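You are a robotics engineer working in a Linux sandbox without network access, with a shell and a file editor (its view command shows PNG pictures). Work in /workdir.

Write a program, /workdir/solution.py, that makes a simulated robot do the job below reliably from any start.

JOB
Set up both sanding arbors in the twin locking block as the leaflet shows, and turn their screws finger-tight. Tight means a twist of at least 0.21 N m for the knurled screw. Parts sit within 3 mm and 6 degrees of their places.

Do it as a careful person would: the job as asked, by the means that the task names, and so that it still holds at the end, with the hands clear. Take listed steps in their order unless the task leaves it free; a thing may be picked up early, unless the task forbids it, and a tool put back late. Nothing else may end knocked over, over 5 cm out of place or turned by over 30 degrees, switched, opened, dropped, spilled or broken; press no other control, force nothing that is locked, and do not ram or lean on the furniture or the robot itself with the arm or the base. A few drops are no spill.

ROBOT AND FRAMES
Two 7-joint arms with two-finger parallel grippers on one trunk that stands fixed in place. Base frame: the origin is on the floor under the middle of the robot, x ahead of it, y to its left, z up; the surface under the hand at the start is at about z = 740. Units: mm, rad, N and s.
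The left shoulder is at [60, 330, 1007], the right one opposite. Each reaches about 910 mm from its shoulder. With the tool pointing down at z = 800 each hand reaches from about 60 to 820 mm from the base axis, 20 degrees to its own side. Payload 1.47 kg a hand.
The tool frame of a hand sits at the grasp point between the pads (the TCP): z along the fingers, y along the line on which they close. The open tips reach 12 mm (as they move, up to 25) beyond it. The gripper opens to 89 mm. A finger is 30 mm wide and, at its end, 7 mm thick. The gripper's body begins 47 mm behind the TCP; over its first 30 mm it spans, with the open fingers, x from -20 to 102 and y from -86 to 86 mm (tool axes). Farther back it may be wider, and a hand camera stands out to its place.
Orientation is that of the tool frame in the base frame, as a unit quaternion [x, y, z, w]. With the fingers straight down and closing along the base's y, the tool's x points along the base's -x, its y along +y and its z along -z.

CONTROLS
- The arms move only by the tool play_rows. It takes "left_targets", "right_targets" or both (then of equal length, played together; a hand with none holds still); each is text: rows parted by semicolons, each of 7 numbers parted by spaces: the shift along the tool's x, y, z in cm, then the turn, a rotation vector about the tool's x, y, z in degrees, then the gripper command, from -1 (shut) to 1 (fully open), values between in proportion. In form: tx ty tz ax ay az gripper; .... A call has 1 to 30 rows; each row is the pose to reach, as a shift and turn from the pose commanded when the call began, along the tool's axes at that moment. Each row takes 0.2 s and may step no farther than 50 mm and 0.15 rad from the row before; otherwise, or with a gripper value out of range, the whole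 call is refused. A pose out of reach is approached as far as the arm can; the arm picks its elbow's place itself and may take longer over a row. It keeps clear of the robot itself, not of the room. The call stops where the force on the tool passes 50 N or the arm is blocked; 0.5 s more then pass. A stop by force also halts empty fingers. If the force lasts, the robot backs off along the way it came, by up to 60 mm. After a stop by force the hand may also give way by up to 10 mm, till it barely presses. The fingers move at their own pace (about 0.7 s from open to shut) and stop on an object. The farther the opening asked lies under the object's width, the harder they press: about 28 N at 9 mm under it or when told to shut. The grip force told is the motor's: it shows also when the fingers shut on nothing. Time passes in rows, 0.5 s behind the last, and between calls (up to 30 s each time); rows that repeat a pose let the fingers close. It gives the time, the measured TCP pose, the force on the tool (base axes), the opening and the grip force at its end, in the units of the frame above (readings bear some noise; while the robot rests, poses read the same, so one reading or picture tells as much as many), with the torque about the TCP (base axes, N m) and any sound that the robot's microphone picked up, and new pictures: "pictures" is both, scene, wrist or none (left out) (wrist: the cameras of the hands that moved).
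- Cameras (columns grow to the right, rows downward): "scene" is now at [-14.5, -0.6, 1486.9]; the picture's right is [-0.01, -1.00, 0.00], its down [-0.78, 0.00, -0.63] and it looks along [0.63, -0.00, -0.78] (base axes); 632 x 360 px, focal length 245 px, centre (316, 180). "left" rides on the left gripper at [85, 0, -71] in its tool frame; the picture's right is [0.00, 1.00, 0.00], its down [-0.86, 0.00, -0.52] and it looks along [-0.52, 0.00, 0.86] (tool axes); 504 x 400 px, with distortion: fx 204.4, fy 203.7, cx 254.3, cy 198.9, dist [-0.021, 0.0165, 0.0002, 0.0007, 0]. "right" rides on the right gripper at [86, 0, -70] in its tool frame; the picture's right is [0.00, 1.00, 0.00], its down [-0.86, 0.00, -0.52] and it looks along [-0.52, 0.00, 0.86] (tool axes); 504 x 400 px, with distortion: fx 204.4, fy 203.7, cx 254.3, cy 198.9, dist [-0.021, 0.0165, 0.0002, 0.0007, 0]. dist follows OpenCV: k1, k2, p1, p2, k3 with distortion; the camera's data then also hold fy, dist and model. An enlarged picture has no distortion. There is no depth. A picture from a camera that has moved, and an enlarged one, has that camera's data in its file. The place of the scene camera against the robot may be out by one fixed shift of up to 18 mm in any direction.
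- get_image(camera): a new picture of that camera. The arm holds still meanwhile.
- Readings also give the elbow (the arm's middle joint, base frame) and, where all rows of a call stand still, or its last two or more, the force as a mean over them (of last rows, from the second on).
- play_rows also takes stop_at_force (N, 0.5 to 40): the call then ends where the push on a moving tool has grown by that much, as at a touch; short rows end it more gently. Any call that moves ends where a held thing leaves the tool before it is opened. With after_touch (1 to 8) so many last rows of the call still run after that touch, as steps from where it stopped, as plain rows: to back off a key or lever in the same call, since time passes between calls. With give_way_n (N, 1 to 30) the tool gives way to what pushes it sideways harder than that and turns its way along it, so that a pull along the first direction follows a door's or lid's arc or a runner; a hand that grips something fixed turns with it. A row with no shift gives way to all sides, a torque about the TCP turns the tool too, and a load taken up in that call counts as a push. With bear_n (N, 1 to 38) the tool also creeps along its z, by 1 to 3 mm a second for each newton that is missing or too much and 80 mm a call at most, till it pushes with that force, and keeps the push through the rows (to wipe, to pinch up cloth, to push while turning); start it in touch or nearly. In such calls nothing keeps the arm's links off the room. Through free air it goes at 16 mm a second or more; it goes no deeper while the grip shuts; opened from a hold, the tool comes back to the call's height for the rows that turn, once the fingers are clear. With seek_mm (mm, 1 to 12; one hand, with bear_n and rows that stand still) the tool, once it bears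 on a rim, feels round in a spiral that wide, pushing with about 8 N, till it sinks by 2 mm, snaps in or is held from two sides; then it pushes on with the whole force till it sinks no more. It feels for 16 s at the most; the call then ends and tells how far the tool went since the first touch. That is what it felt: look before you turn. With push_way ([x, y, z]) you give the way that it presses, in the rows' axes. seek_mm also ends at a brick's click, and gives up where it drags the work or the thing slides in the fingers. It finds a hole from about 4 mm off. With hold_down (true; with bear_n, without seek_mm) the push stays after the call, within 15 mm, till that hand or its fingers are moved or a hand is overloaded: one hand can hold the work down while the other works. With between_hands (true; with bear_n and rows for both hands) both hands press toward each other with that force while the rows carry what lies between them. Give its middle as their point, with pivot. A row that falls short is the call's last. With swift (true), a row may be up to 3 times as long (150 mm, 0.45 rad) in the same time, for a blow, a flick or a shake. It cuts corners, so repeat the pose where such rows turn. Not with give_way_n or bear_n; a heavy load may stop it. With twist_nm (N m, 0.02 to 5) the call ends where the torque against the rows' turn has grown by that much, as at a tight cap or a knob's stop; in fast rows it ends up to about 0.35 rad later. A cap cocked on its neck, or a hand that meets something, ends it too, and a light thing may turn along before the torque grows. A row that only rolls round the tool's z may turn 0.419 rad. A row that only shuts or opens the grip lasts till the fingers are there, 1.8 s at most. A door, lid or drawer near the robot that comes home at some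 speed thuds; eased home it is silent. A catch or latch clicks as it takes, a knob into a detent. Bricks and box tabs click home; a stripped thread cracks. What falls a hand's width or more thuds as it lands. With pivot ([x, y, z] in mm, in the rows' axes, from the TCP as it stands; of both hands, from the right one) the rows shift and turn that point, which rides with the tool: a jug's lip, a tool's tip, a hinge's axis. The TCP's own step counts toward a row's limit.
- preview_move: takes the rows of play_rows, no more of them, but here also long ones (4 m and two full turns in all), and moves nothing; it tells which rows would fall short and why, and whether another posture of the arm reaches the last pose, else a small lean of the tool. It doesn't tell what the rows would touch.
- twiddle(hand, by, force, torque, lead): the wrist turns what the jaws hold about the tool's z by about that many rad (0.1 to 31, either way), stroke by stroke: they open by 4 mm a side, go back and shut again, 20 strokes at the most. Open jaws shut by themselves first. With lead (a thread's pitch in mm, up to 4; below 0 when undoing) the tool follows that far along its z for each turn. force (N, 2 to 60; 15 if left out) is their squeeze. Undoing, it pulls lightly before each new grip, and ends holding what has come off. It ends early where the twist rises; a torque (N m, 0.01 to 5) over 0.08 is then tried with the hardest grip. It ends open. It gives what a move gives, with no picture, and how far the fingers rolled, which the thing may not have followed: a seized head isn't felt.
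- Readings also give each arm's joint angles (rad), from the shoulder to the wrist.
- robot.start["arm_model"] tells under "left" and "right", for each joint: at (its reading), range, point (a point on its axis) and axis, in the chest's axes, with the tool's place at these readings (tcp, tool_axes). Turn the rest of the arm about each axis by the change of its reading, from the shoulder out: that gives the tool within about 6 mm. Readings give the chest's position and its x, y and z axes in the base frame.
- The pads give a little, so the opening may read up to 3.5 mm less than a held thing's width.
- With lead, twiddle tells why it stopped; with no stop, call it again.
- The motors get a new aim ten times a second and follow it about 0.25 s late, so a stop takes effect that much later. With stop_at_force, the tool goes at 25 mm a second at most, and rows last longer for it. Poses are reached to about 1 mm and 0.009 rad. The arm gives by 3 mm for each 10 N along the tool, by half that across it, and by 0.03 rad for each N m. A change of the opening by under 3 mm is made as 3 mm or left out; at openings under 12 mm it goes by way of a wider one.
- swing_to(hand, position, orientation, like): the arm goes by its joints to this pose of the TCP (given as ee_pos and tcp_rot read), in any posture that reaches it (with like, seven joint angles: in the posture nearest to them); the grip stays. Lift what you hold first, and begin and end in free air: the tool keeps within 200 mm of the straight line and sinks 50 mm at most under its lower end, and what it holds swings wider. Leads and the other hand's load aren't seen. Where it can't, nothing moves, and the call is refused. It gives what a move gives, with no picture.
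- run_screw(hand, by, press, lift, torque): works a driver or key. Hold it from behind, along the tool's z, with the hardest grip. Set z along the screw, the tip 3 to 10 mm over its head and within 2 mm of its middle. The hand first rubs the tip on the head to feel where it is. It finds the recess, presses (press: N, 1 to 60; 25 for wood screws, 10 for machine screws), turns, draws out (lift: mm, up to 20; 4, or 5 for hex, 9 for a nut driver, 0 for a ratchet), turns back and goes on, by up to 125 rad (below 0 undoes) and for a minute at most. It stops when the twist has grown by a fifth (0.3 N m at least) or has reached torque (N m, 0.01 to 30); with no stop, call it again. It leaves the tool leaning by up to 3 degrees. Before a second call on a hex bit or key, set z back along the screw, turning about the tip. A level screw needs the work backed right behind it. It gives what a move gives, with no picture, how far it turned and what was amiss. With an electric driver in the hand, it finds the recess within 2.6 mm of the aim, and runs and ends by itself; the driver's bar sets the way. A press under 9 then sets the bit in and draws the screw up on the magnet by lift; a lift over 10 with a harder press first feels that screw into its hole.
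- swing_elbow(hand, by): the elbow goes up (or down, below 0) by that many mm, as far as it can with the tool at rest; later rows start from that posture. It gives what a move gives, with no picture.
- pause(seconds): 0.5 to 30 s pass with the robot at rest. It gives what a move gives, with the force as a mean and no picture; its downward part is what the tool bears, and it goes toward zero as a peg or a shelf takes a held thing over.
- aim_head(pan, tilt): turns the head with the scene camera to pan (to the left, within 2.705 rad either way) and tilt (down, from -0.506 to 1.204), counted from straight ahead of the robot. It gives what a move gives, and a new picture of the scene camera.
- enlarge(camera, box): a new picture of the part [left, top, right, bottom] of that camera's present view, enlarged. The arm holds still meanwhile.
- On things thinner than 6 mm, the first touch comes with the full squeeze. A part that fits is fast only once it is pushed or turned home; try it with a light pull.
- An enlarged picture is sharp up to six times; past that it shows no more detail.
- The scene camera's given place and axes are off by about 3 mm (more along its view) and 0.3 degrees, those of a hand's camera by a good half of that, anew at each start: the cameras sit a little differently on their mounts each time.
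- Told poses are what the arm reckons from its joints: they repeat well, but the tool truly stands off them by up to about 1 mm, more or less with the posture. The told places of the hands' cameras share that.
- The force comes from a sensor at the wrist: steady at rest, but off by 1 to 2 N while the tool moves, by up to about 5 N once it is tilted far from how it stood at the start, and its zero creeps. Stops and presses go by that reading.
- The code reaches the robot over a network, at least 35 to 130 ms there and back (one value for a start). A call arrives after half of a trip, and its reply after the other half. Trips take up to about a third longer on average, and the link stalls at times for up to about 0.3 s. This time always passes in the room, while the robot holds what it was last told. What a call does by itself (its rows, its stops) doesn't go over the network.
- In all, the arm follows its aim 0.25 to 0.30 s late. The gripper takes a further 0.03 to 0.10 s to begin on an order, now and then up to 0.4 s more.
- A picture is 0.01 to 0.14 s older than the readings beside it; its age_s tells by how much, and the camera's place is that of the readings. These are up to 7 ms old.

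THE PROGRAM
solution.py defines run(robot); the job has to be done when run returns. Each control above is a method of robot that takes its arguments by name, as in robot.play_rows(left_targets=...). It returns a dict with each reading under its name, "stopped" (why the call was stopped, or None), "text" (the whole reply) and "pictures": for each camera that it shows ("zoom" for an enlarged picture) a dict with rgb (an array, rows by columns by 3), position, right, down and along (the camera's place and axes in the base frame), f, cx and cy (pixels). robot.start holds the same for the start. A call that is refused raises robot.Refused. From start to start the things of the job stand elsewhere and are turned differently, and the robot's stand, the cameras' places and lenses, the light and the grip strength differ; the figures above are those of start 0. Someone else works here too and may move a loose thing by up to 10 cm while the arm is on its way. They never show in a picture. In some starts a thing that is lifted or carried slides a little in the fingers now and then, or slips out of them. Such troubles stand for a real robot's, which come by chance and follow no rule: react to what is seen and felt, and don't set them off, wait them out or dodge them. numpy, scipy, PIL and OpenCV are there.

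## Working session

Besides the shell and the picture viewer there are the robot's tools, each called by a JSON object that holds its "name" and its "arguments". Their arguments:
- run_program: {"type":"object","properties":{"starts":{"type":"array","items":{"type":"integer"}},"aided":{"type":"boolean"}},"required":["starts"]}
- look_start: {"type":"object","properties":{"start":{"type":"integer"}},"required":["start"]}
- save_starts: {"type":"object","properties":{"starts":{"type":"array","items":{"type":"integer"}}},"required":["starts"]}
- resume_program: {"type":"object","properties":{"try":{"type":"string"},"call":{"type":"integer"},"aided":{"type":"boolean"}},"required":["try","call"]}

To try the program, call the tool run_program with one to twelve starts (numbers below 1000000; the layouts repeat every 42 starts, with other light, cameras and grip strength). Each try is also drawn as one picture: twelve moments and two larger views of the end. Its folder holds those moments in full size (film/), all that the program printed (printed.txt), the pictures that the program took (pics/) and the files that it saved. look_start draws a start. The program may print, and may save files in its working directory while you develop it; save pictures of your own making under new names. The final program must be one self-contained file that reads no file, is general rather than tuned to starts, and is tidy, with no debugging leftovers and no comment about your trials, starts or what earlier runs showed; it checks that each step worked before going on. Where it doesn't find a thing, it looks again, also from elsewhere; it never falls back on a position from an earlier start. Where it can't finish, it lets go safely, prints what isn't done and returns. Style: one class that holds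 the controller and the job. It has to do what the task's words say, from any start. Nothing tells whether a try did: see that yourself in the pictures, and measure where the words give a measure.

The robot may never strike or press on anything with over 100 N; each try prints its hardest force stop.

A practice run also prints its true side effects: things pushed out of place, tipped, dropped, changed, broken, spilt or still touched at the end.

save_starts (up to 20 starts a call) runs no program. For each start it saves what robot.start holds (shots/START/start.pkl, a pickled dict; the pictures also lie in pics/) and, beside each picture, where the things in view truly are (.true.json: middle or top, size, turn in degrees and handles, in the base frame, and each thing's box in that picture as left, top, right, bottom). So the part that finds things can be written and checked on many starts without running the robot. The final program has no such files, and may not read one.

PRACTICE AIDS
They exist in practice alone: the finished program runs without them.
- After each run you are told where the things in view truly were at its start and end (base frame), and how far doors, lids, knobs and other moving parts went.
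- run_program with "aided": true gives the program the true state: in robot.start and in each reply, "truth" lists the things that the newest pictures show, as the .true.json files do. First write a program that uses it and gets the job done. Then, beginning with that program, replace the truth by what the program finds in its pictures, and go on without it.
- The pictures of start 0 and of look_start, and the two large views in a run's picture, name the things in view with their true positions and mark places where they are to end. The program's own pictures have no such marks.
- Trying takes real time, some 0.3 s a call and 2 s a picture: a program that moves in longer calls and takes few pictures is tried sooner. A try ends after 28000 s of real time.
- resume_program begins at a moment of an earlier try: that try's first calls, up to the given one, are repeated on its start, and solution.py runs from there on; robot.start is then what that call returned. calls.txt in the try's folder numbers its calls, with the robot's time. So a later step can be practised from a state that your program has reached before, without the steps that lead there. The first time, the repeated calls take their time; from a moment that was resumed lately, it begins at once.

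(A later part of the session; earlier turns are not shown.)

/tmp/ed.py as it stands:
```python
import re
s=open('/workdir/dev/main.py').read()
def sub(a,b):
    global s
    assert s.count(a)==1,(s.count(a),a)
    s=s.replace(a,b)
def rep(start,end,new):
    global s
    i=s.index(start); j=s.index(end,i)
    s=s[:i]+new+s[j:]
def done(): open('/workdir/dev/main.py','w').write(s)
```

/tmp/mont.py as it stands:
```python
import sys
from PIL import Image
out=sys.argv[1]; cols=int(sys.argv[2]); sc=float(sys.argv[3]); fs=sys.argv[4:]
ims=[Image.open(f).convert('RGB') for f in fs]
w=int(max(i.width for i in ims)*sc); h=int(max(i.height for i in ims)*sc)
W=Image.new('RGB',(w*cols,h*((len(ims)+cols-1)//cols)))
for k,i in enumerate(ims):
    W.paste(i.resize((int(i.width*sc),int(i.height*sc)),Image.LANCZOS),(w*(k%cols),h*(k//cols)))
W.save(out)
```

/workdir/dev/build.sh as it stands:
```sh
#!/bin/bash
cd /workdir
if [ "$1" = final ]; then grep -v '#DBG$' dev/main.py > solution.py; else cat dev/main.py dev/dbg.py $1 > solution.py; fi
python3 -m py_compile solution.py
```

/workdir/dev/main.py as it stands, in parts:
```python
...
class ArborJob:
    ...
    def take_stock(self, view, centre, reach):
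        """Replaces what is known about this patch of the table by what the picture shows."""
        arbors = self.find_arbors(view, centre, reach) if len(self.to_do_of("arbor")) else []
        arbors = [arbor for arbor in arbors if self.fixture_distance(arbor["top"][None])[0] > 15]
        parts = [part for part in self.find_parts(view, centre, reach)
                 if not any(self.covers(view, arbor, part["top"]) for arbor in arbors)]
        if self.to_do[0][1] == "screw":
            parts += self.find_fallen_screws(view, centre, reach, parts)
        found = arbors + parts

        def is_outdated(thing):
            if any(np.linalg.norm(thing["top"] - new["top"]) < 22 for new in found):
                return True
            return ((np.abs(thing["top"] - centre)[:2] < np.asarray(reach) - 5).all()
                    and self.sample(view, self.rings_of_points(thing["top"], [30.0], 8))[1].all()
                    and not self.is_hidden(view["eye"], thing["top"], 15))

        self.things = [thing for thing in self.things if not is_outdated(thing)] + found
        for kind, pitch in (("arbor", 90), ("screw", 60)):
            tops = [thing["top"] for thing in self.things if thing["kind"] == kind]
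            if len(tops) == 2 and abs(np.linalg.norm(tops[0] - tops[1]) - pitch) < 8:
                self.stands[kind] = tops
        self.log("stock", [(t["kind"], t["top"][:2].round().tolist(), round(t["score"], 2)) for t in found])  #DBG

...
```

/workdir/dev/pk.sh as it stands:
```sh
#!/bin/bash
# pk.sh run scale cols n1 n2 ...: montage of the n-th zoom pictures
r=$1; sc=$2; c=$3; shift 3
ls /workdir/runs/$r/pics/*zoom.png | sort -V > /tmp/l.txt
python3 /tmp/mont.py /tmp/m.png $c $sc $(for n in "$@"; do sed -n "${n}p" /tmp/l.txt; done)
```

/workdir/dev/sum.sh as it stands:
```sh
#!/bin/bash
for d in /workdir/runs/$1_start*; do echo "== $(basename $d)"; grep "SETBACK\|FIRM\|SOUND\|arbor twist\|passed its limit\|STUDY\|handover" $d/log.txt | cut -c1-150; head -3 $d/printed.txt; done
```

```bash
cd /workdir; cat > /tmp/e1.py <<'E'
exec(open('/tmp/ed.py').read())
sub('''            tops = [thing["top"] for thing in self.things if thing["kind"] == kind]
''','''            surest = sorted(self.things, key=lambda thing: -thing["score"])
            tops = [thing["top"] for thing in surest if thing["kind"] == kind][:2]
''')
done()
E
python3 /tmp/e1.py; dev/build.sh
```

```text
(no output)
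```

{"name": "run_program", "arguments": {"starts": [109,64,65,66,68,69,70,71,104,186]}}

```text
start 109: the program ran to its end; ended at 1369 s after 675 calls; force stops 0; side effects: none; picture: runs/031_start109/film.png
truly, at the start (base frame, mm): long arbor middle [662.0, 178.0, 835.0], turned -83.0 degrees; black distance ring middle [599.0, -185.0, 747.0], turned 103.0 degrees; guide bearing middle [653.0, 85.0, 746.0], turned 75.0 degrees; silver distance ring middle [602.0, -291.0, 744.0], turned 93.0 degrees; red sanding drum middle [538.0, -416.0, 750.0], turned 89.0 degrees; cup washer middle [584.0, 18.0, 745.0], turned 92.0 degrees; long arbor middle [752.0, 189.0, 835.0], turned -58.0 degrees; silver distance ring middle [547.0, -81.0, 744.0], turned 87.0 degrees; blue sanding drum middle [533.0, -258.0, 750.0], turned 98.0 degrees; silver distance ring middle [533.0, -157.0, 744.0], turned 96.0 degrees; green polishing drum middle [676.0, -366.0, 749.0], turned 78.0 degrees; cup washer middle [610.0, -62.0, 745.0], turned 101.0 degrees; knurled screw middle [757.0, -304.0, 764.0], turned 94.0 degrees; knurled screw middle [761.0, -364.0, 764.0], turned 94.0 degrees; screw stand middle [759.0, -334.0, 753.0], turned -86.0 degrees; brown mailer left inner wall middle [448.0, -624.0, 741.0], turned to 0.0 degrees (shut 90.0, open 0.0)
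truly, at the end (base frame, mm): long arbor middle [698.0, -182.0, 843.0], turned -92.0 degrees; black distance ring middle [698.0, -51.0, 877.0], turned 105.0 degrees; guide bearing middle [698.0, -51.0, 891.0], turned 9.0 degrees; silver distance ring middle [698.0, -51.0, 901.0], turned -63.0 degrees; red sanding drum middle [698.0, -51.0, 916.0], turned -55.0 degrees; cup washer middle [698.0, -182.0, 930.0], turned 54.0 degrees; long arbor middle [698.0, -51.0, 843.0], turned -92.0 degrees; silver distance ring middle [698.0, -182.0, 903.0], turned 58.0 degrees; blue sanding drum middle [698.0, -182.0, 889.0], turned 92.0 degrees; silver distance ring middle [698.0, -182.0, 874.0], turned 82.0 degrees; green polishing drum middle [698.0, -182.0, 916.0], turned 58.0 degrees; cup washer middle [698.0, -51.0, 930.0], turned 76.0 degrees; knurled screw middle [698.0, -182.0, 934.0], turned -45.0 degrees; knurled screw middle [698.0, -51.0, 934.0], turned -55.0 degrees; left sprung finger middle [637.0, 520.0, 849.0], turned to -0.0 degrees (shut 0.0, open 16.0); right sprung finger middle [637.0, 570.0, 849.0], turned to -0.0 degrees (shut 0.0, open 16.0)
truly, parts that move: brown mailer left inner wall turns from 90 (shut) to 0 (open) degrees: 0 at the start, 0 to 0 on the way, 0 at the end; left sprung finger turns from 0 (shut) to 16 (open) degrees: -0 at the start, -0 to -0 on the way, -0 at the end; right sprung finger turns from 0 (shut) to 16 (open) degrees: -0 at the start, -0 to -0 on the way, -0 at the end

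start 64: the program ran to its end; ended at 1225 s after 579 calls; force stops 0; side effects: none; picture: runs/031_start64/film.png
truly, at the start (base frame, mm): long arbor middle [563.0, 260.0, 835.0], turned -73.0 degrees; black distance ring middle [514.0, -87.0, 747.0], turned 93.0 degrees; guide bearing middle [461.0, 201.0, 746.0], turned 72.0 degrees; silver distance ring middle [446.0, -117.0, 744.0], turned 80.0 degrees; red sanding drum middle [453.0, -318.0, 750.0], turned 87.0 degrees; cup washer middle [475.0, 126.0, 745.0], turned 64.0 degrees; long arbor middle [649.0, 286.0, 835.0], turned -48.0 degrees; silver distance ring middle [504.0, -9.0, 744.0], turned 100.0 degrees; blue sanding drum middle [425.0, -206.0, 750.0], turned 100.0 degrees; silver distance ring middle [412.0, 23.0, 744.0], turned 100.0 degrees; green polishing drum middle [541.0, -319.0, 749.0], turned 89.0 degrees; cup washer middle [485.0, 50.0, 745.0], turned 93.0 degrees; knurled screw middle [612.0, -200.0, 764.0], turned 92.0 degrees; knurled screw middle [613.0, -260.0, 764.0], turned 92.0 degrees; screw stand middle [612.0, -230.0, 753.0], turned -88.0 degrees; arbor leaflet middle [787.0, -17.0, 953.0], turned -90.0 degrees
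truly, at the end (base frame, mm): long arbor middle [598.0, -83.0, 843.0], turned -92.0 degrees; black distance ring middle [598.0, 49.0, 877.0], turned 90.0 degrees; guide bearing middle [598.0, 49.0, 891.0], turned 56.0 degrees; silver distance ring middle [598.0, -83.0, 874.0], turned 68.0 degrees; red sanding drum middle [598.0, 49.0, 916.0], turned 100.0 degrees; cup washer middle [598.0, -83.0, 930.0], turned 34.0 degrees; long arbor middle [598.0, 50.0, 843.0], turned -92.0 degrees; silver distance ring middle [598.0, -83.0, 903.0], turned 73.0 degrees; blue sanding drum middle [598.0, -83.0, 889.0], turned 94.0 degrees; silver distance ring middle [598.0, 49.0, 901.0], turned 103.0 degrees; green polishing drum middle [598.0, -83.0, 916.0], turned 93.0 degrees; cup washer middle [598.0, 49.0, 930.0], turned 77.0 degrees; knurled screw middle [598.0, -83.0, 934.0], turned -12.0 degrees; knurled screw middle [598.0, 50.0, 934.0], turned 26.0 degrees; brown mailer left inner wall middle [348.0, -524.0, 741.0], turned to 0.0 degrees (shut 90.0, open 0.0); left sprung finger middle [537.0, 620.0, 849.0], turned to -0.0 degrees (shut 0.0, open 16.0)
truly, parts that move: left sprung finger turns from 0 (shut) to 16 (open) degrees: -0 at the start, -0 to -0 on the way, -0 at the end; brown mailer left inner wall turns from 90 (shut) to 0 (open) degrees: 0 at the start, 0 to 0 on the way, 0 at the end; brown mailer left wall top turns from 90 (shut) to 0 (open) degrees: 0 at the start, 0 to 0 on the way, 0 at the end

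start 65: the program ran to its end; ended at 1200 s after 589 calls; force stops 0; side effects: none; picture: runs/031_start65/film.png
truly, at the start (base frame, mm): long arbor middle [470.0, 224.0, 835.0], turned -69.0 degrees; black distance ring middle [500.0, -43.0, 747.0], turned 109.0 degrees; guide bearing middle [433.0, 126.0, 746.0], turned 105.0 degrees; silver distance ring middle [509.0, -114.0, 744.0], turned 83.0 degrees; red sanding drum middle [423.0, -338.0, 750.0], turned 93.0 degrees; cup washer middle [509.0, 89.0, 745.0], turned 104.0 degrees; long arbor middle [554.0, 257.0, 835.0], turned -44.0 degrees; silver distance ring middle [411.0, 25.0, 744.0], turned 109.0 degrees; blue sanding drum middle [438.0, -158.0, 750.0], turned 83.0 degrees; silver distance ring middle [429.0, -45.0, 744.0], turned 60.0 degrees; green polishing drum middle [549.0, -233.0, 749.0], turned 63.0 degrees; cup washer middle [505.0, 32.0, 745.0], turned 87.0 degrees; knurled screw middle [655.0, -232.0, 764.0], turned 101.0 degrees; knurled screw middle [667.0, -291.0, 764.0], turned 101.0 degrees; arbor stand middle [512.0, 241.0, 780.0], turned -69.0 degrees; arbor leaflet middle [787.0, -17.0, 953.0], turned -90.0 degrees
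truly, at the end (base frame, mm): long arbor middle [598.0, -82.0, 843.0], turned -92.0 degrees; black distance ring middle [598.0, 49.0, 877.0], turned 110.0 degrees; guide bearing middle [598.0, 49.0, 891.0], turned 56.0 degrees; silver distance ring middle [598.0, -83.0, 903.0], turned 58.0 degrees; red sanding drum middle [598.0, 49.0, 916.0], turned 95.0 degrees; cup washer middle [598.0, -83.0, 930.0], turned 73.0 degrees; long arbor middle [598.0, 49.0, 843.0], turned -92.0 degrees; silver distance ring middle [598.0, 49.0, 901.0], turned 114.0 degrees; blue sanding drum middle [598.0, -82.0, 889.0], turned 70.0 degrees; silver distance ring middle [598.0, -83.0, 874.0], turned 39.0 degrees; green polishing drum middle [598.0, -83.0, 916.0], turned 55.0 degrees; cup washer middle [598.0, 49.0, 930.0], turned 53.0 degrees; knurled screw middle [598.0, -82.0, 934.0], turned -30.0 degrees; knurled screw middle [598.0, 49.0, 934.0], turned 58.0 degrees; brown mailer left inner wall middle [348.0, -524.0, 741.0], turned to 0.0 degrees (shut 90.0, open 0.0); left sprung finger middle [537.0, 620.0, 849.0], turned to -0.0 degrees (shut 0.0, open 16.0)
truly, parts that move: left sprung finger turns from 0 (shut) to 16 (open) degrees: -0 at the start, -0 to -0 on the way, -0 at the end; brown mailer left inner wall turns from 90 (shut) to 0 (open) degrees: 0 at the start, 0 to 0 on the way, 0 at the end; brown mailer left wall top turns from 90 (shut) to 0 (open) degrees: 0 at the start, 0 to 0 on the way, 0 at the end

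start 66: the program ran to its end; ended at 1407 s after 698 calls; force stops 0; side effects: none; picture: runs/031_start66/film.png
truly, at the start (base frame, mm): long arbor middle [543.0, 228.0, 835.0], turned -87.0 degrees; black distance ring middle [488.0, -56.0, 747.0], turned 72.0 degrees; guide bearing middle [426.0, 131.0, 746.0], turned 101.0 degrees; silver distance ring middle [530.0, -174.0, 744.0], turned 60.0 degrees; red sanding drum middle [446.0, -285.0, 750.0], turned 76.0 degrees; cup washer middle [516.0, 130.0, 745.0], turned 126.0 degrees; long arbor middle [633.0, 232.0, 835.0], turned -62.0 degrees; silver distance ring middle [456.0, 40.0, 744.0], turned 87.0 degrees; blue sanding drum middle [433.0, -152.0, 750.0], turned 77.0 degrees; silver distance ring middle [425.0, -61.0, 744.0], turned 100.0 degrees; green polishing drum middle [546.0, -305.0, 749.0], turned 108.0 degrees; cup washer middle [511.0, 44.0, 745.0], turned 81.0 degrees; knurled screw middle [664.0, -266.0, 764.0], turned 67.0 degrees; knurled screw middle [641.0, -321.0, 764.0], turned 67.0 degrees; arbor stand middle [588.0, 230.0, 780.0], turned -87.0 degrees; scrap tray middle [518.0, 473.0, 755.0], turned -90.0 degrees
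truly, at the end (base frame, mm): long arbor middle [598.0, -82.0, 843.0], turned -92.0 degrees; black distance ring middle [598.0, 48.0, 877.0], turned 67.0 degrees; guide bearing middle [598.0, 49.0, 891.0], turned 94.0 degrees; silver distance ring middle [598.0, -82.0, 903.0], turned 43.0 degrees; red sanding drum middle [598.0, 49.0, 916.0], turned 87.0 degrees; cup washer middle [598.0, 49.0, 930.0], turned 15.0 degrees; long arbor middle [598.0, 49.0, 843.0], turned -92.0 degrees; silver distance ring middle [598.0, 48.0, 901.0], turned 125.0 degrees; blue sanding drum middle [598.0, -82.0, 889.0], turned 67.0 degrees; silver distance ring middle [598.0, -82.0, 874.0], turned 90.0 degrees; green polishing drum middle [598.0, -82.0, 916.0], turned 72.0 degrees; cup washer middle [598.0, -82.0, 930.0], turned 65.0 degrees; knurled screw middle [598.0, -82.0, 934.0], turned 20.0 degrees; knurled screw middle [598.0, 49.0, 934.0], turned -3.0 degrees; brown mailer left inner wall middle [348.0, -524.0, 741.0], turned to 0.0 degrees (shut 90.0, open 0.0); left sprung finger middle [537.0, 620.0, 849.0], turned to -0.0 degrees (shut 0.0, open 16.0)
truly, parts that move: left sprung finger turns from 0 (shut) to 16 (open) degrees: -0 at the start, -0 to -0 on the way, -0 at the end; brown mailer left inner wall turns from 90 (shut) to 0 (open) degrees: 0 at the start, 0 to 0 on the way, 0 at the end; brown mailer left wall top turns from 90 (shut) to 0 (open) degrees: 0 at the start, 0 to 0 on the way, 0 at the end; brown mailer left lid wing turns from 90 (shut) to 0 (open) degrees: 0 at the start, 0 to 0 on the way, 0 at the end

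start 68: the program ran to its end; ended at 1205 s after 587 calls; force stops 0; side effects: none; picture: runs/031_start68/film.png
truly, at the start (base frame, mm): long arbor middle [579.0, 290.0, 835.0], turned -95.0 degrees; black distance ring middle [491.0, -47.0, 747.0], turned 86.0 degrees; guide bearing middle [459.0, 166.0, 746.0], turned 65.0 degrees; silver distance ring middle [516.0, -136.0, 744.0], turned 88.0 degrees; red sanding drum middle [442.0, -298.0, 750.0], turned 95.0 degrees; cup washer middle [511.0, 73.0, 745.0], turned 75.0 degrees; long arbor middle [668.0, 282.0, 835.0], turned -70.0 degrees; silver distance ring middle [428.0, 72.0, 744.0], turned 110.0 degrees; blue sanding drum middle [439.0, -130.0, 750.0], turned 93.0 degrees; silver distance ring middle [423.0, -19.0, 744.0], turned 106.0 degrees; green polishing drum middle [533.0, -221.0, 749.0], turned 72.0 degrees; cup washer middle [493.0, 11.0, 745.0], turned 98.0 degrees; knurled screw middle [627.0, -243.0, 764.0], turned 100.0 degrees; knurled screw middle [638.0, -302.0, 764.0], turned 100.0 degrees; arbor stand middle [623.0, 286.0, 780.0], turned -95.0 degrees; scrap tray middle [518.0, 473.0, 755.0], turned -90.0 degrees
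truly, at the end (base frame, mm): long arbor middle [598.0, -82.0, 843.0], turned -92.0 degrees; black distance ring middle [598.0, 49.0, 877.0], turned 146.0 degrees; guide bearing middle [598.0, 49.0, 891.0], turned 55.0 degrees; silver distance ring middle [598.0, -82.0, 903.0], turned 74.0 degrees; red sanding drum middle [598.0, 49.0, 916.0], turned 105.0 degrees; cup washer middle [598.0, -82.0, 930.0], turned 50.0 degrees; long arbor middle [598.0, 49.0, 843.0], turned -92.0 degrees; silver distance ring middle [598.0, 49.0, 901.0], turned 109.0 degrees; blue sanding drum middle [598.0, -82.0, 889.0], turned 78.0 degrees; silver distance ring middle [598.0, -82.0, 874.0], turned 82.0 degrees; green polishing drum middle [598.0, -82.0, 916.0], turned 63.0 degrees; cup washer middle [598.0, 49.0, 930.0], turned 80.0 degrees; knurled screw middle [598.0, -82.0, 934.0], turned -32.0 degrees; knurled screw middle [598.0, 49.0, 934.0], turned 27.0 degrees; brown mailer left inner wall middle [348.0, -524.0, 741.0], turned to 0.0 degrees (shut 90.0, open 0.0); left sprung finger middle [537.0, 620.0, 849.0], turned to -0.0 degrees (shut 0.0, open 16.0)
truly, parts that move: left sprung finger turns from 0 (shut) to 16 (open) degrees: -0 at the start, -0 to -0 on the way, -0 at the end; brown mailer left inner wall turns from 90 (shut) to 0 (open) degrees: 0 at the start, 0 to 0 on the way, 0 at the end; brown mailer left wall top turns from 90 (shut) to 0 (open) degrees: 0 at the start, 0 to 0 on the way, 0 at the end; brown mailer left lid wing turns from 90 (shut) to 0 (open) degrees: 0 at the start, 0 to 0 on the way, 0 at the end

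start 69: the program ran to its end; ended at 1218 s after 600 calls; force stops 0; side effects: none; picture: runs/031_start69/film.png
truly, at the start (base frame, mm): long arbor middle [514.0, 225.0, 835.0], turned -56.0 degrees; black distance ring middle [513.0, -87.0, 747.0], turned 90.0 degrees; guide bearing middle [413.0, 117.0, 746.0], turned 90.0 degrees; silver distance ring middle [517.0, -183.0, 744.0], turned 77.0 degrees; red sanding drum middle [439.0, -326.0, 750.0], turned 77.0 degrees; cup washer middle [478.0, 109.0, 745.0], turned 73.0 degrees; long arbor middle [588.0, 275.0, 835.0], turned -31.0 degrees; silver distance ring middle [410.0, 50.0, 744.0], turned 89.0 degrees; blue sanding drum middle [437.0, -130.0, 750.0], turned 102.0 degrees; silver distance ring middle [409.0, -49.0, 744.0], turned 74.0 degrees; green polishing drum middle [556.0, -254.0, 749.0], turned 99.0 degrees; cup washer middle [493.0, 40.0, 745.0], turned 109.0 degrees; knurled screw middle [656.0, -275.0, 764.0], turned 73.0 degrees; knurled screw middle [638.0, -332.0, 764.0], turned 73.0 degrees; arbor stand middle [551.0, 250.0, 780.0], turned -56.0 degrees; screw stand middle [647.0, -303.0, 753.0], turned -107.0 degrees
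truly, at the end (base frame, mm): long arbor middle [598.0, -82.0, 843.0], turned -92.0 degrees; black distance ring middle [598.0, 49.0, 877.0], turned 89.0 degrees; guide bearing middle [598.0, 49.0, 891.0], turned 49.0 degrees; silver distance ring middle [598.0, -82.0, 903.0], turned 69.0 degrees; red sanding drum middle [598.0, 49.0, 916.0], turned 74.0 degrees; cup washer middle [598.0, -82.0, 930.0], turned 27.0 degrees; long arbor middle [598.0, 49.0, 843.0], turned -91.0 degrees; silver distance ring middle [598.0, 49.0, 901.0], turned 88.0 degrees; blue sanding drum middle [598.0, -82.0, 889.0], turned 87.0 degrees; silver distance ring middle [598.0, -82.0, 874.0], turned 52.0 degrees; green polishing drum middle [598.0, -82.0, 916.0], turned 94.0 degrees; cup washer middle [598.0, 49.0, 930.0], turned 94.0 degrees; knurled screw middle [598.0, -82.0, 934.0], turned -66.0 degrees; knurled screw middle [598.0, 49.0, 934.0], turned -3.0 degrees; brown mailer left inner wall middle [348.0, -524.0, 741.0], turned to 0.0 degrees (shut 90.0, open 0.0); left sprung finger middle [537.0, 620.0, 849.0], turned to -0.0 degrees (shut 0.0, open 16.0)
truly, parts that move: left sprung finger turns from 0 (shut) to 16 (open) degrees: -0 at the start, -0 to -0 on the way, -0 at the end; brown mailer left inner wall turns from 90 (shut) to 0 (open) degrees: 0 at the start, 0 to 0 on the way, 0 at the end; brown mailer left wall top turns from 90 (shut) to 0 (open) degrees: 0 at the start, 0 to 0 on the way, 0 at the end; brown mailer left lid wing turns from 90 (shut) to 0 (open) degrees: 0 at the start, 0 to 0 on the way, 0 at the end

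start 70: the program ran to its end; ended at 1239 s after 629 calls; force stops 0; side effects: none; picture: runs/031_start70/film.png
truly, at the start (base frame, mm): long arbor middle [573.0, 298.0, 835.0], turned -102.0 degrees; black distance ring middle [498.0, -50.0, 747.0], turned 102.0 degrees; guide bearing middle [470.0, 177.0, 746.0], turned 86.0 degrees; silver distance ring middle [447.0, -137.0, 744.0], turned 112.0 degrees; red sanding drum middle [448.0, -310.0, 750.0], turned 84.0 degrees; cup washer middle [491.0, 109.0, 745.0], turned 84.0 degrees; long arbor middle [661.0, 279.0, 835.0], turned -77.0 degrees; silver distance ring middle [441.0, 34.0, 744.0], turned 80.0 degrees; blue sanding drum middle [417.0, -206.0, 750.0], turned 91.0 degrees; silver distance ring middle [436.0, -69.0, 744.0], turned 70.0 degrees; green polishing drum middle [533.0, -254.0, 749.0], turned 83.0 degrees; cup washer middle [503.0, 42.0, 745.0], turned 79.0 degrees; knurled screw middle [609.0, -248.0, 764.0], turned 97.0 degrees; knurled screw middle [616.0, -308.0, 764.0], turned 97.0 degrees; arbor stand middle [617.0, 289.0, 780.0], turned -102.0 degrees; screw stand middle [612.0, -278.0, 753.0], turned -83.0 degrees
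truly, at the end (base frame, mm): long arbor middle [598.0, -82.0, 843.0], turned -92.0 degrees; black distance ring middle [598.0, 49.0, 877.0], turned 97.0 degrees; guide bearing middle [598.0, 49.0, 891.0], turned 25.0 degrees; silver distance ring middle [598.0, -82.0, 903.0], turned 96.0 degrees; red sanding drum middle [598.0, 49.0, 916.0], turned 95.0 degrees; cup washer middle [598.0, 49.0, 930.0], turned 76.0 degrees; long arbor middle [598.0, 49.0, 843.0], turned -92.0 degrees; silver distance ring middle [598.0, 49.0, 901.0], turned 78.0 degrees; blue sanding drum middle [598.0, -83.0, 889.0], turned 85.0 degrees; silver distance ring middle [598.0, -82.0, 874.0], turned 52.0 degrees; green polishing drum middle [598.0, -82.0, 916.0], turned 68.0 degrees; cup washer middle [598.0, -82.0, 930.0], turned 64.0 degrees; knurled screw middle [598.0, -82.0, 934.0], turned -29.0 degrees; knurled screw middle [598.0, 49.0, 934.0], turned 34.0 degrees; left sprung finger middle [537.0, 620.0, 849.0], turned to -0.0 degrees (shut 0.0, open 16.0); brown mailer left inner wall middle [348.0, -524.0, 741.0], turned to 0.0 degrees (shut 90.0, open 0.0)
truly, parts that move: left sprung finger turns from 0 (shut) to 16 (open) degrees: -0 at the start, -0 to -0 on the way, -0 at the end; brown mailer left inner wall turns from 90 (shut) to 0 (open) degrees: 0 at the start, 0 to 0 on the way, 0 at the end; brown mailer left wall top turns from 90 (shut) to 0 (open) degrees: 0 at the start, 0 to 0 on the way, 0 at the end; brown mailer left lid wing turns from 90 (shut) to 0 (open) degrees: 0 at the start, 0 to 0 on the way, 0 at the end

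start 71: the program ran to its end; ended at 920 s after 522 calls; force stops 0; side effects: none; picture: runs/031_start71/film.png
truly, at the start (base frame, mm): long arbor middle [553.0, 269.0, 835.0], turned -63.0 degrees; black distance ring middle [517.0, -60.0, 747.0], turned 91.0 degrees; guide bearing middle [452.0, 159.0, 746.0], turned 88.0 degrees; silver distance ring middle [494.0, -113.0, 744.0], turned 94.0 degrees; red sanding drum middle [447.0, -303.0, 750.0], turned 80.0 degrees; cup washer middle [643.0, 157.0, 745.0], turned 100.0 degrees; long arbor middle [633.0, 311.0, 835.0], turned -38.0 degrees; silver distance ring middle [418.0, 14.0, 744.0], turned 98.0 degrees; blue sanding drum middle [448.0, -212.0, 750.0], turned 83.0 degrees; silver distance ring middle [415.0, -72.0, 744.0], turned 85.0 degrees; green polishing drum middle [537.0, -314.0, 749.0], turned 72.0 degrees; cup washer middle [494.0, 54.0, 745.0], turned 99.0 degrees; knurled screw middle [623.0, -270.0, 764.0], turned 81.0 degrees; knurled screw middle [614.0, -329.0, 764.0], turned 81.0 degrees; screw stand middle [619.0, -299.0, 753.0], turned -99.0 degrees; arbor stand middle [593.0, 290.0, 780.0], turned -63.0 degrees
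truly, at the end (base frame, mm): long arbor middle [597.0, -83.0, 843.0], turned -90.0 degrees; black distance ring middle [598.0, 49.0, 877.0], turned 110.0 degrees; guide bearing middle [598.0, 49.0, 891.0], turned 87.0 degrees; silver distance ring middle [597.0, -82.0, 903.0], turned 89.0 degrees; red sanding drum middle [597.0, 49.0, 916.0], turned 109.0 degrees; cup washer middle [598.0, -82.0, 931.0], turned 107.0 degrees; long arbor middle [598.0, 49.0, 843.0], turned -87.0 degrees; silver distance ring middle [598.0, 49.0, 901.0], turned 115.0 degrees; blue sanding drum middle [598.0, -83.0, 889.0], turned 86.0 degrees; silver distance ring middle [598.0, -83.0, 874.0], turned 73.0 degrees; green polishing drum middle [597.0, -83.0, 917.0], turned 80.0 degrees; cup washer middle [598.0, 49.0, 931.0], turned 106.0 degrees; knurled screw middle [623.0, -270.0, 764.0], turned 81.0 degrees; knurled screw middle [614.0, -329.0, 764.0], turned 81.0 degrees; brown mailer left inner wall middle [348.0, -524.0, 741.0], turned to 0.0 degrees (shut 90.0, open 0.0); left sprung finger middle [537.0, 620.0, 849.0], turned to -0.0 degrees (shut 0.0, open 16.0)
truly, parts that move: left sprung finger turns from 0 (shut) to 16 (open) degrees: -0 at the start, -0 to -0 on the way, -0 at the end; brown mailer left inner wall turns from 90 (shut) to 0 (open) degrees: 0 at the start, 0 to 0 on the way, 0 at the end; brown mailer left wall top turns from 90 (shut) to 0 (open) degrees: 0 at the start, 0 to 0 on the way, 0 at the end
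Stopped: no washer is to be seen. Not done: washer on B, screw on A, screw on B

start 104: the program ran to its end; ended at 1212 s after 597 calls; force stops 0; side effects: none; picture: runs/031_start104/film.png
truly, at the start (base frame, mm): long arbor middle [576.0, 296.0, 835.0], turned -97.0 degrees; black distance ring middle [504.0, -77.0, 747.0], turned 118.0 degrees; guide bearing middle [529.0, 177.0, 746.0], turned 126.0 degrees; silver distance ring middle [521.0, -193.0, 744.0], turned 83.0 degrees; red sanding drum middle [432.0, -288.0, 750.0], turned 101.0 degrees; cup washer middle [499.0, 76.0, 745.0], turned 112.0 degrees; long arbor middle [666.0, 285.0, 835.0], turned -72.0 degrees; silver distance ring middle [413.0, 108.0, 744.0], turned 102.0 degrees; blue sanding drum middle [436.0, -160.0, 750.0], turned 90.0 degrees; silver distance ring middle [437.0, -24.0, 744.0], turned 84.0 degrees; green polishing drum middle [525.0, -261.0, 749.0], turned 84.0 degrees; cup washer middle [509.0, -12.0, 745.0], turned 83.0 degrees; knurled screw middle [634.0, -197.0, 764.0], turned 79.0 degrees; knurled screw middle [622.0, -256.0, 764.0], turned 79.0 degrees; screw stand middle [628.0, -227.0, 753.0], turned -101.0 degrees; arbor stand middle [621.0, 291.0, 780.0], turned -97.0 degrees
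truly, at the end (base frame, mm): long arbor middle [598.0, -82.0, 843.0], turned -92.0 degrees; black distance ring middle [598.0, 49.0, 877.0], turned -155.0 degrees; guide bearing middle [598.0, 48.0, 891.0], turned 96.0 degrees; silver distance ring middle [598.0, -83.0, 874.0], turned 132.0 degrees; red sanding drum middle [598.0, 49.0, 916.0], turned 107.0 degrees; cup washer middle [598.0, 49.0, 930.0], turned 93.0 degrees; long arbor middle [598.0, 49.0, 843.0], turned -92.0 degrees; silver distance ring middle [598.0, 48.0, 901.0], turned 94.0 degrees; blue sanding drum middle [598.0, -82.0, 889.0], turned 75.0 degrees; silver distance ring middle [598.0, -83.0, 903.0], turned 50.0 degrees; green polishing drum middle [598.0, -83.0, 916.0], turned 75.0 degrees; cup washer middle [598.0, -83.0, 930.0], turned 57.0 degrees; knurled screw middle [598.0, -82.0, 934.0], turned -48.0 degrees; knurled screw middle [598.0, 49.0, 934.0], turned -20.0 degrees; brown mailer left inner wall middle [348.0, -524.0, 741.0], turned to 0.0 degrees (shut 90.0, open 0.0); left sprung finger middle [537.0, 620.0, 849.0], turned to -0.0 degrees (shut 0.0, open 16.0)
truly, parts that move: left sprung finger turns from 0 (shut) to 16 (open) degrees: -0 at the start, -0 to -0 on the way, -0 at the end; brown mailer left inner wall turns from 90 (shut) to 0 (open) degrees: 0 at the start, 0 to 0 on the way, 0 at the end; brown mailer left wall top turns from 90 (shut) to 0 (open) degrees: 0 at the start, 0 to 0 on the way, 0 at the end

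start 186: the program ran to its end; ended at 1197 s after 578 calls; force stops 0; side effects: none; picture: runs/031_start186/film.png
truly, at the start (base frame, mm): long arbor middle [498.0, 213.0, 835.0], turned -81.0 degrees; black distance ring middle [569.0, -138.0, 747.0], turned 88.0 degrees; guide bearing middle [495.0, 86.0, 746.0], turned 112.0 degrees; silver distance ring middle [499.0, -167.0, 744.0], turned 103.0 degrees; red sanding drum middle [524.0, -389.0, 750.0], turned 90.0 degrees; cup washer middle [605.0, 106.0, 745.0], turned 89.0 degrees; long arbor middle [587.0, 228.0, 835.0], turned -56.0 degrees; silver distance ring middle [467.0, -10.0, 744.0], turned 117.0 degrees; blue sanding drum middle [482.0, -245.0, 750.0], turned 103.0 degrees; silver distance ring middle [558.0, 5.0, 744.0], turned 76.0 degrees; green polishing drum middle [588.0, -263.0, 749.0], turned 99.0 degrees; cup washer middle [553.0, -67.0, 745.0], turned 124.0 degrees; knurled screw middle [711.0, -278.0, 764.0], turned 94.0 degrees; knurled screw middle [715.0, -338.0, 764.0], turned 94.0 degrees; arbor stand middle [542.0, 221.0, 780.0], turned -81.0 degrees; arbor leaflet middle [837.0, -67.0, 953.0], turned -90.0 degrees
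truly, at the end (base frame, mm): long arbor middle [648.0, -132.0, 843.0], turned -92.0 degrees; black distance ring middle [648.0, -1.0, 877.0], turned 90.0 degrees; guide bearing middle [648.0, -1.0, 891.0], turned 117.0 degrees; silver distance ring middle [648.0, -132.0, 874.0], turned 109.0 degrees; red sanding drum middle [648.0, -1.0, 916.0], turned 112.0 degrees; cup washer middle [648.0, -132.0, 930.0], turned 163.0 degrees; long arbor middle [648.0, -1.0, 843.0], turned -92.0 degrees; silver distance ring middle [648.0, -1.0, 901.0], turned 121.0 degrees; blue sanding drum middle [648.0, -132.0, 889.0], turned 99.0 degrees; silver distance ring middle [648.0, -132.0, 903.0], turned 63.0 degrees; green polishing drum middle [648.0, -132.0, 916.0], turned 85.0 degrees; cup washer middle [648.0, -1.0, 930.0], turned 114.0 degrees; knurled screw middle [648.0, -132.0, 934.0], turned -43.0 degrees; knurled screw middle [648.0, -1.0, 934.0], turned 45.0 degrees; left sprung finger middle [587.0, 570.0, 849.0], turned to -0.0 degrees (shut 0.0, open 16.0); brown mailer left inner wall middle [398.0, -574.0, 741.0], turned to 0.0 degrees (shut 90.0, open 0.0)
truly, parts that move: left sprung finger turns from 0 (shut) to 16 (open) degrees: -0 at the start, -0 to -0 on the way, -0 at the end; right sprung finger turns from 0 (shut) to 16 (open) degrees: -0 at the start, -0 to -0 on the way, -0 at the end; brown mailer left inner wall turns from 90 (shut) to 0 (open) degrees: 0 at the start, 0 to 0 on the way, 0 at the end
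```

```bash
cd /workdir; dev/sum.sh 031 | grep -v FIRM; awk '/STEP A washer/,0' runs/031_start71/log.txt | grep -v "stock\|newkey" | sed 's/ j \[[^]]*\]//' | cut -c1-200 | awk '/STEP B washer/,0' | head -70
```

```text
== 031_start104
[208] SETBACK Missing('the fingers did not close on it')
== 031_start109
== 031_start186
== 031_start64
== 031_start65
== 031_start66
[232] SETBACK Astray('the black ring is not on the spindle')
[378] SETBACK Missing('the fingers did not close on it')
[834] SETBACK Astray('the screw is not in the arbor')
== 031_start68
== 031_start69
[313] SETBACK Setback('the silver ring is no longer there')
== 031_start70
[584] SETBACK Missing('the washer is no longer there')
[661] SETBACK Astray('the washer is not on the spindle')
== 031_start71
[107] SETBACK Setback('the arbor hangs too low in the fingers to pass over the block')
[196] SETBACK Slipped('it slipped out of the fingers')
[423] SETBACK Setback('the silver ring is no longer there')
[691] SETBACK Missing('the fingers did not close on it')
[842] SETBACK Astray('the washer is not on the spindle')
Stopped: no washer is to be seen. Not done: washer on B, screw on A, screw on B
[789] === STEP B washer
[791]   . l [597.1, 48.8, 1009.3] yaw -8 F [0.2, -0.1, 0.1] Tz -0.01 w 65.7 0.1   
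[797]   . l [597.9, -82.3, 1009.4] yaw 143 F [0.1, -0.3, 0.0] Tz -0.01 w 65.7 0.0   
[798]   . l [596.9, -82.8, 981.8] yaw 142 F [0.2, -0.3, 0.1] Tz 0.0 w 65.7 0.0   
[799]   . l [597.0, -82.8, 981.7] yaw 143 F [0.1, -0.1, 0.0] Tz -0.01 w 65.7 0.1   
[799]   . pic 87 left
[799] locate [596.81 -82.72 929.  ] -> (array([596.22, -82.37, 929.  ]), array([-0.,  0.,  1.]), 0.8117723309745392) [0.86]
[799] spindle left B [596.22 -82.37 929.  ]
[800]   . l [597.0, -82.4, 1010.3] yaw 143 F [0.2, -0.1, 0.1] Tz -0.01 w 65.7 0.1   
[806]   . l [635.5, 156.4, 1010.3] yaw 3 F [0.2, -0.1, -0.2] Tz -0.01 w 88.9 0.0   
[807]   . l [635.6, 156.1, 1010.6] yaw 3 F [-0.1, -0.2, -0.1] Tz 0.0 w 88.9 0.0   
[807]   . pic 88 left
[807] plan washer left (-10.051618830992975, 135.9347349469699, 24.0, 48)
[814]   . l [639.6, 159.4, 990.2] yaw 136 F [0.5, -0.1, 0.2] Tz -0.03 w 47.5 0.0   
[816]   . l [639.6, 158.9, 869.7] yaw 136 F [0.3, -0.3, -0.1] Tz -0.02 w 47.5 0.0   
[819]   . l [640.1, 158.9, 818.5] yaw 136 F [0.4, -0.4, 0.1] Tz -0.01 w 47.5 0.0 {'stop_at_force': 7}  
[819]   . pic 89 left
[819] locate [641.83 156.83 750.  ] -> (array([642.34, 156.54, 750.  ]), array([ 0., -0.,  1.]), 0.6041666666666666) [0.98, 0.16]
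[820]   . l [640.1, 158.9, 816.2] yaw 136 F [0.3, -0.3, 0.0] Tz -0.02 w 47.5 0.1   
[823]   . l [640.0, 158.6, 769.6] yaw 136 F [0.4, -0.5, 0.0] Tz 0.0 w 47.5 0.0 {'stop_at_force': 7}  
[825]   . l [640.0, 158.7, 769.7] yaw 136 F [0.5, -0.2, 0.2] Tz -0.02 w 33.4 27.7   
[825] grasp 34 33.4 27.7
[826]   . l [640.0, 158.7, 769.7] yaw 136 F [0.5, -0.3, 0.1] Tz -0.02 w 33.4 28.2   
[826]   . pic 90 left
[826] locate [643.2  157.39 751.73] -> (array([643.18, 156.17, 751.61]), array([ 0.01, -0.01,  1.  ]), 0.875) [0.94, 0.92, 0.9]
[826] held washer expected [-4.26  0.   18.28] seen [-3.54  0.89 18.72] tilt -0.57 0.88
[829]   . l [640.8, 158.5, 995.3] yaw 136 F [0.4, -0.3, -0.5] Tz -0.03 w 33.4 28.1   
[832]   . l [598.6, -83.0, 994.3] yaw 142 F [0.6, -0.3, -0.6] Tz -0.02 w 33.4 27.3   
[833]   . l [597.0, -83.1, 980.8] yaw 142 F [0.5, -0.1, -0.2] Tz -0.03 w 33.4 28.2   
[834]   . l [597.2, -83.1, 980.5] yaw 142 F [0.4, -0.2, -0.5] Tz 0.0 w 33.4 27.4   
[834]   . pic 91 left
[834] locate [600.7  -85.23 962.49] -> (array([600.76, -85.31, 963.17]), array([ 0.01, -0.01,  1.  ]), 0.8534172593305508) [0.82, 0.8, 0.8]
[834] held washer expected [-3.54  0.89 18.72] seen [-3.18  0.91 18.13] tilt -0.8 0.85
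[834] moved in hand [ 0.36  0.02 -0.59] -0.23
[835]   . l [594.6, -80.1, 965.5] yaw 142 F [0.5, -0.3, -0.5] Tz -0.03 w 33.4 27.9   
[837]   . l [594.0, -80.3, 955.8] yaw 142 F [-2.0, 0.5, 3.3] Tz -0.03 w 33.4 27.9 {'stop_at_force': 7}  
[837] left 0.59
[839]   . l [593.7, -80.2, 955.7] yaw 142 F [0.5, -0.1, 0.0] Tz -0.03 w 45.6 0.0   
[840]   . l [594.2, -79.6, 979.7] yaw 142 F [0.4, -0.2, -0.2] Tz -0.01 w 45.6 0.1   
[841]   . l [597.0, -82.4, 980.3] yaw 143 F [0.4, -0.3, 0.0] Tz -0.01 w 65.7 0.1   
[842]   . l [596.8, -82.6, 980.2] yaw 143 F [0.4, -0.1, -0.2] Tz -0.01 w 65.7 0.1   
[842]   . pic 92 left
[842] locate [596.22 -82.37 935.5 ] -> (array([596.37, -81.67, 935.5 ]), array([ 0., -0.,  1.]), 0.375) [0.83, 0.22]
[842] washer None
[842] SETBACK Astray('the washer is not on the spindle')
[844]   . l [597.4, -81.9, 1008.2] yaw 143 F [0.5, -0.2, 0.3] Tz -0.02 w 65.7 0.0   
[850]   . l [517.0, 182.3, 1099.7] yaw 2 F [0.2, -0.2, 0.0] Tz 0.0 w 88.5 0.0   
[851]   . l [517.2, 183.3, 1099.5] yaw 2 F [0.4, -0.2, 0.0] Tz -0.01 w 88.5 0.1   
[851]   . pic 94 left
[854]   . r [517.3, -216.6, 1099.2] yaw -6 F [1.1, 0.3, -0.2] Tz 0.0 w 88.9 0.1   
[855]   . r [517.2, -216.9, 1099.4] yaw -6 F [0.9, 0.0, 0.0] Tz 0.01 w 88.9 0.0   
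[855]   . pic 95 right
[855] === STEP B washer
[858]   . l [517.1, 183.1, 1099.6] yaw 2 F [0.5, -0.3, -0.3] Tz -0.01 w 88.5 0.1   
[858]   . pic 96 left
[859]   . r [517.2, -216.9, 1099.4] yaw -6 F [0.9, 0.0, 0.0] Tz 0.0 w 88.9 0.0   
[859]   . pic 97 right
[864]   . l [591.7, 283.4, 1100.5] yaw 15 F [0.1, -0.5, 0.1] Tz 0.0 w 88.5 0.1   
[865]   . l [591.5, 283.5, 1100.4] yaw 15 F [0.4, -0.1, -0.3] Tz 0.0 w 88.5 0.2   
[865]   . pic 98 left
[867]   . r [591.9, -317.4, 1100.5] yaw -19 F [0.9, 0.1, -0.2] Tz 0.01 w 88.9 0.0   
[868]   . r [591.6, -316.8, 1100.4] yaw -19 F [0.9, 0.0, 0.0] Tz 0.01 w 88.9 0.1   
[868]   . pic 99 right
[873]   . r [359.5, -399.9, 1079.3] yaw -33 F [0.8, -0.1, 0.1] Tz 0.01 w 88.9 0.1   
[877]   . l [452.2, 44.5, 1100.3] yaw -16 F [0.1, 0.1, -0.5] Tz 0.0 w 88.5 0.1   
[878]   . l [452.2, 43.3, 1100.0] yaw -16 F [0.2, 0.0, -0.2] Tz -0.01 w 88.5 0.1   
[878]   . pic 100 left
[881]   . l [359.8, 400.6, 1079.7] yaw 33 F [0.0, 0.0, -0.2] Tz -0.01 w 88.5 0.1   
[884]   . r [452.0, -76.3, 1098.6] yaw 13 F [1.1, 0.3, 0.1] Tz 0.01 w 88.9 0.1   
[885]   . r [452.0, -76.8, 1100.3] yaw 13 F [0.8, 0.2, 0.1] Tz 0.01 w 88.9 0.0   
```

```bash
cd /workdir; dev/pk.sh 031_start71 1.0 2 86 89 91 92; grep -h "\] washer " runs/02[2-9]*/log.txt runs/03*/log.txt -B1 | grep "locate" | sed 's/.*), \([0-9.]*\)) \[\(.*\)\]/\1 \2/' | awk '{printf "%.2f/%s ", $1, $2}' | tr ' ' '\n' | sort | head -30 | tr '\n' ' '
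```

```text
0.31/0.68, 0.38/0.71, 0.38/0.83, 0.42/0.85, 0.42/0.89, 0.46/0.78, 0.49/0.83, 0.49/0.87, 0.50/0.78, 0.50/0.8, 0.50/0.8, 0.50/0.81, 0.50/0.81, 0.50/0.81, 0.50/0.82, 0.50/0.82, 0.50/0.82, 0.50/0.83, 0.50/0.83, 0.50/0.83, 0.50/0.84, 0.50/0.84, 0.50/0.84, 0.50/0.84, 0.50/0.84, 0.50/0.84, 0.50/0.84, 0.50/0.84, 0.50/0.84, 0.50/0.84, 
```

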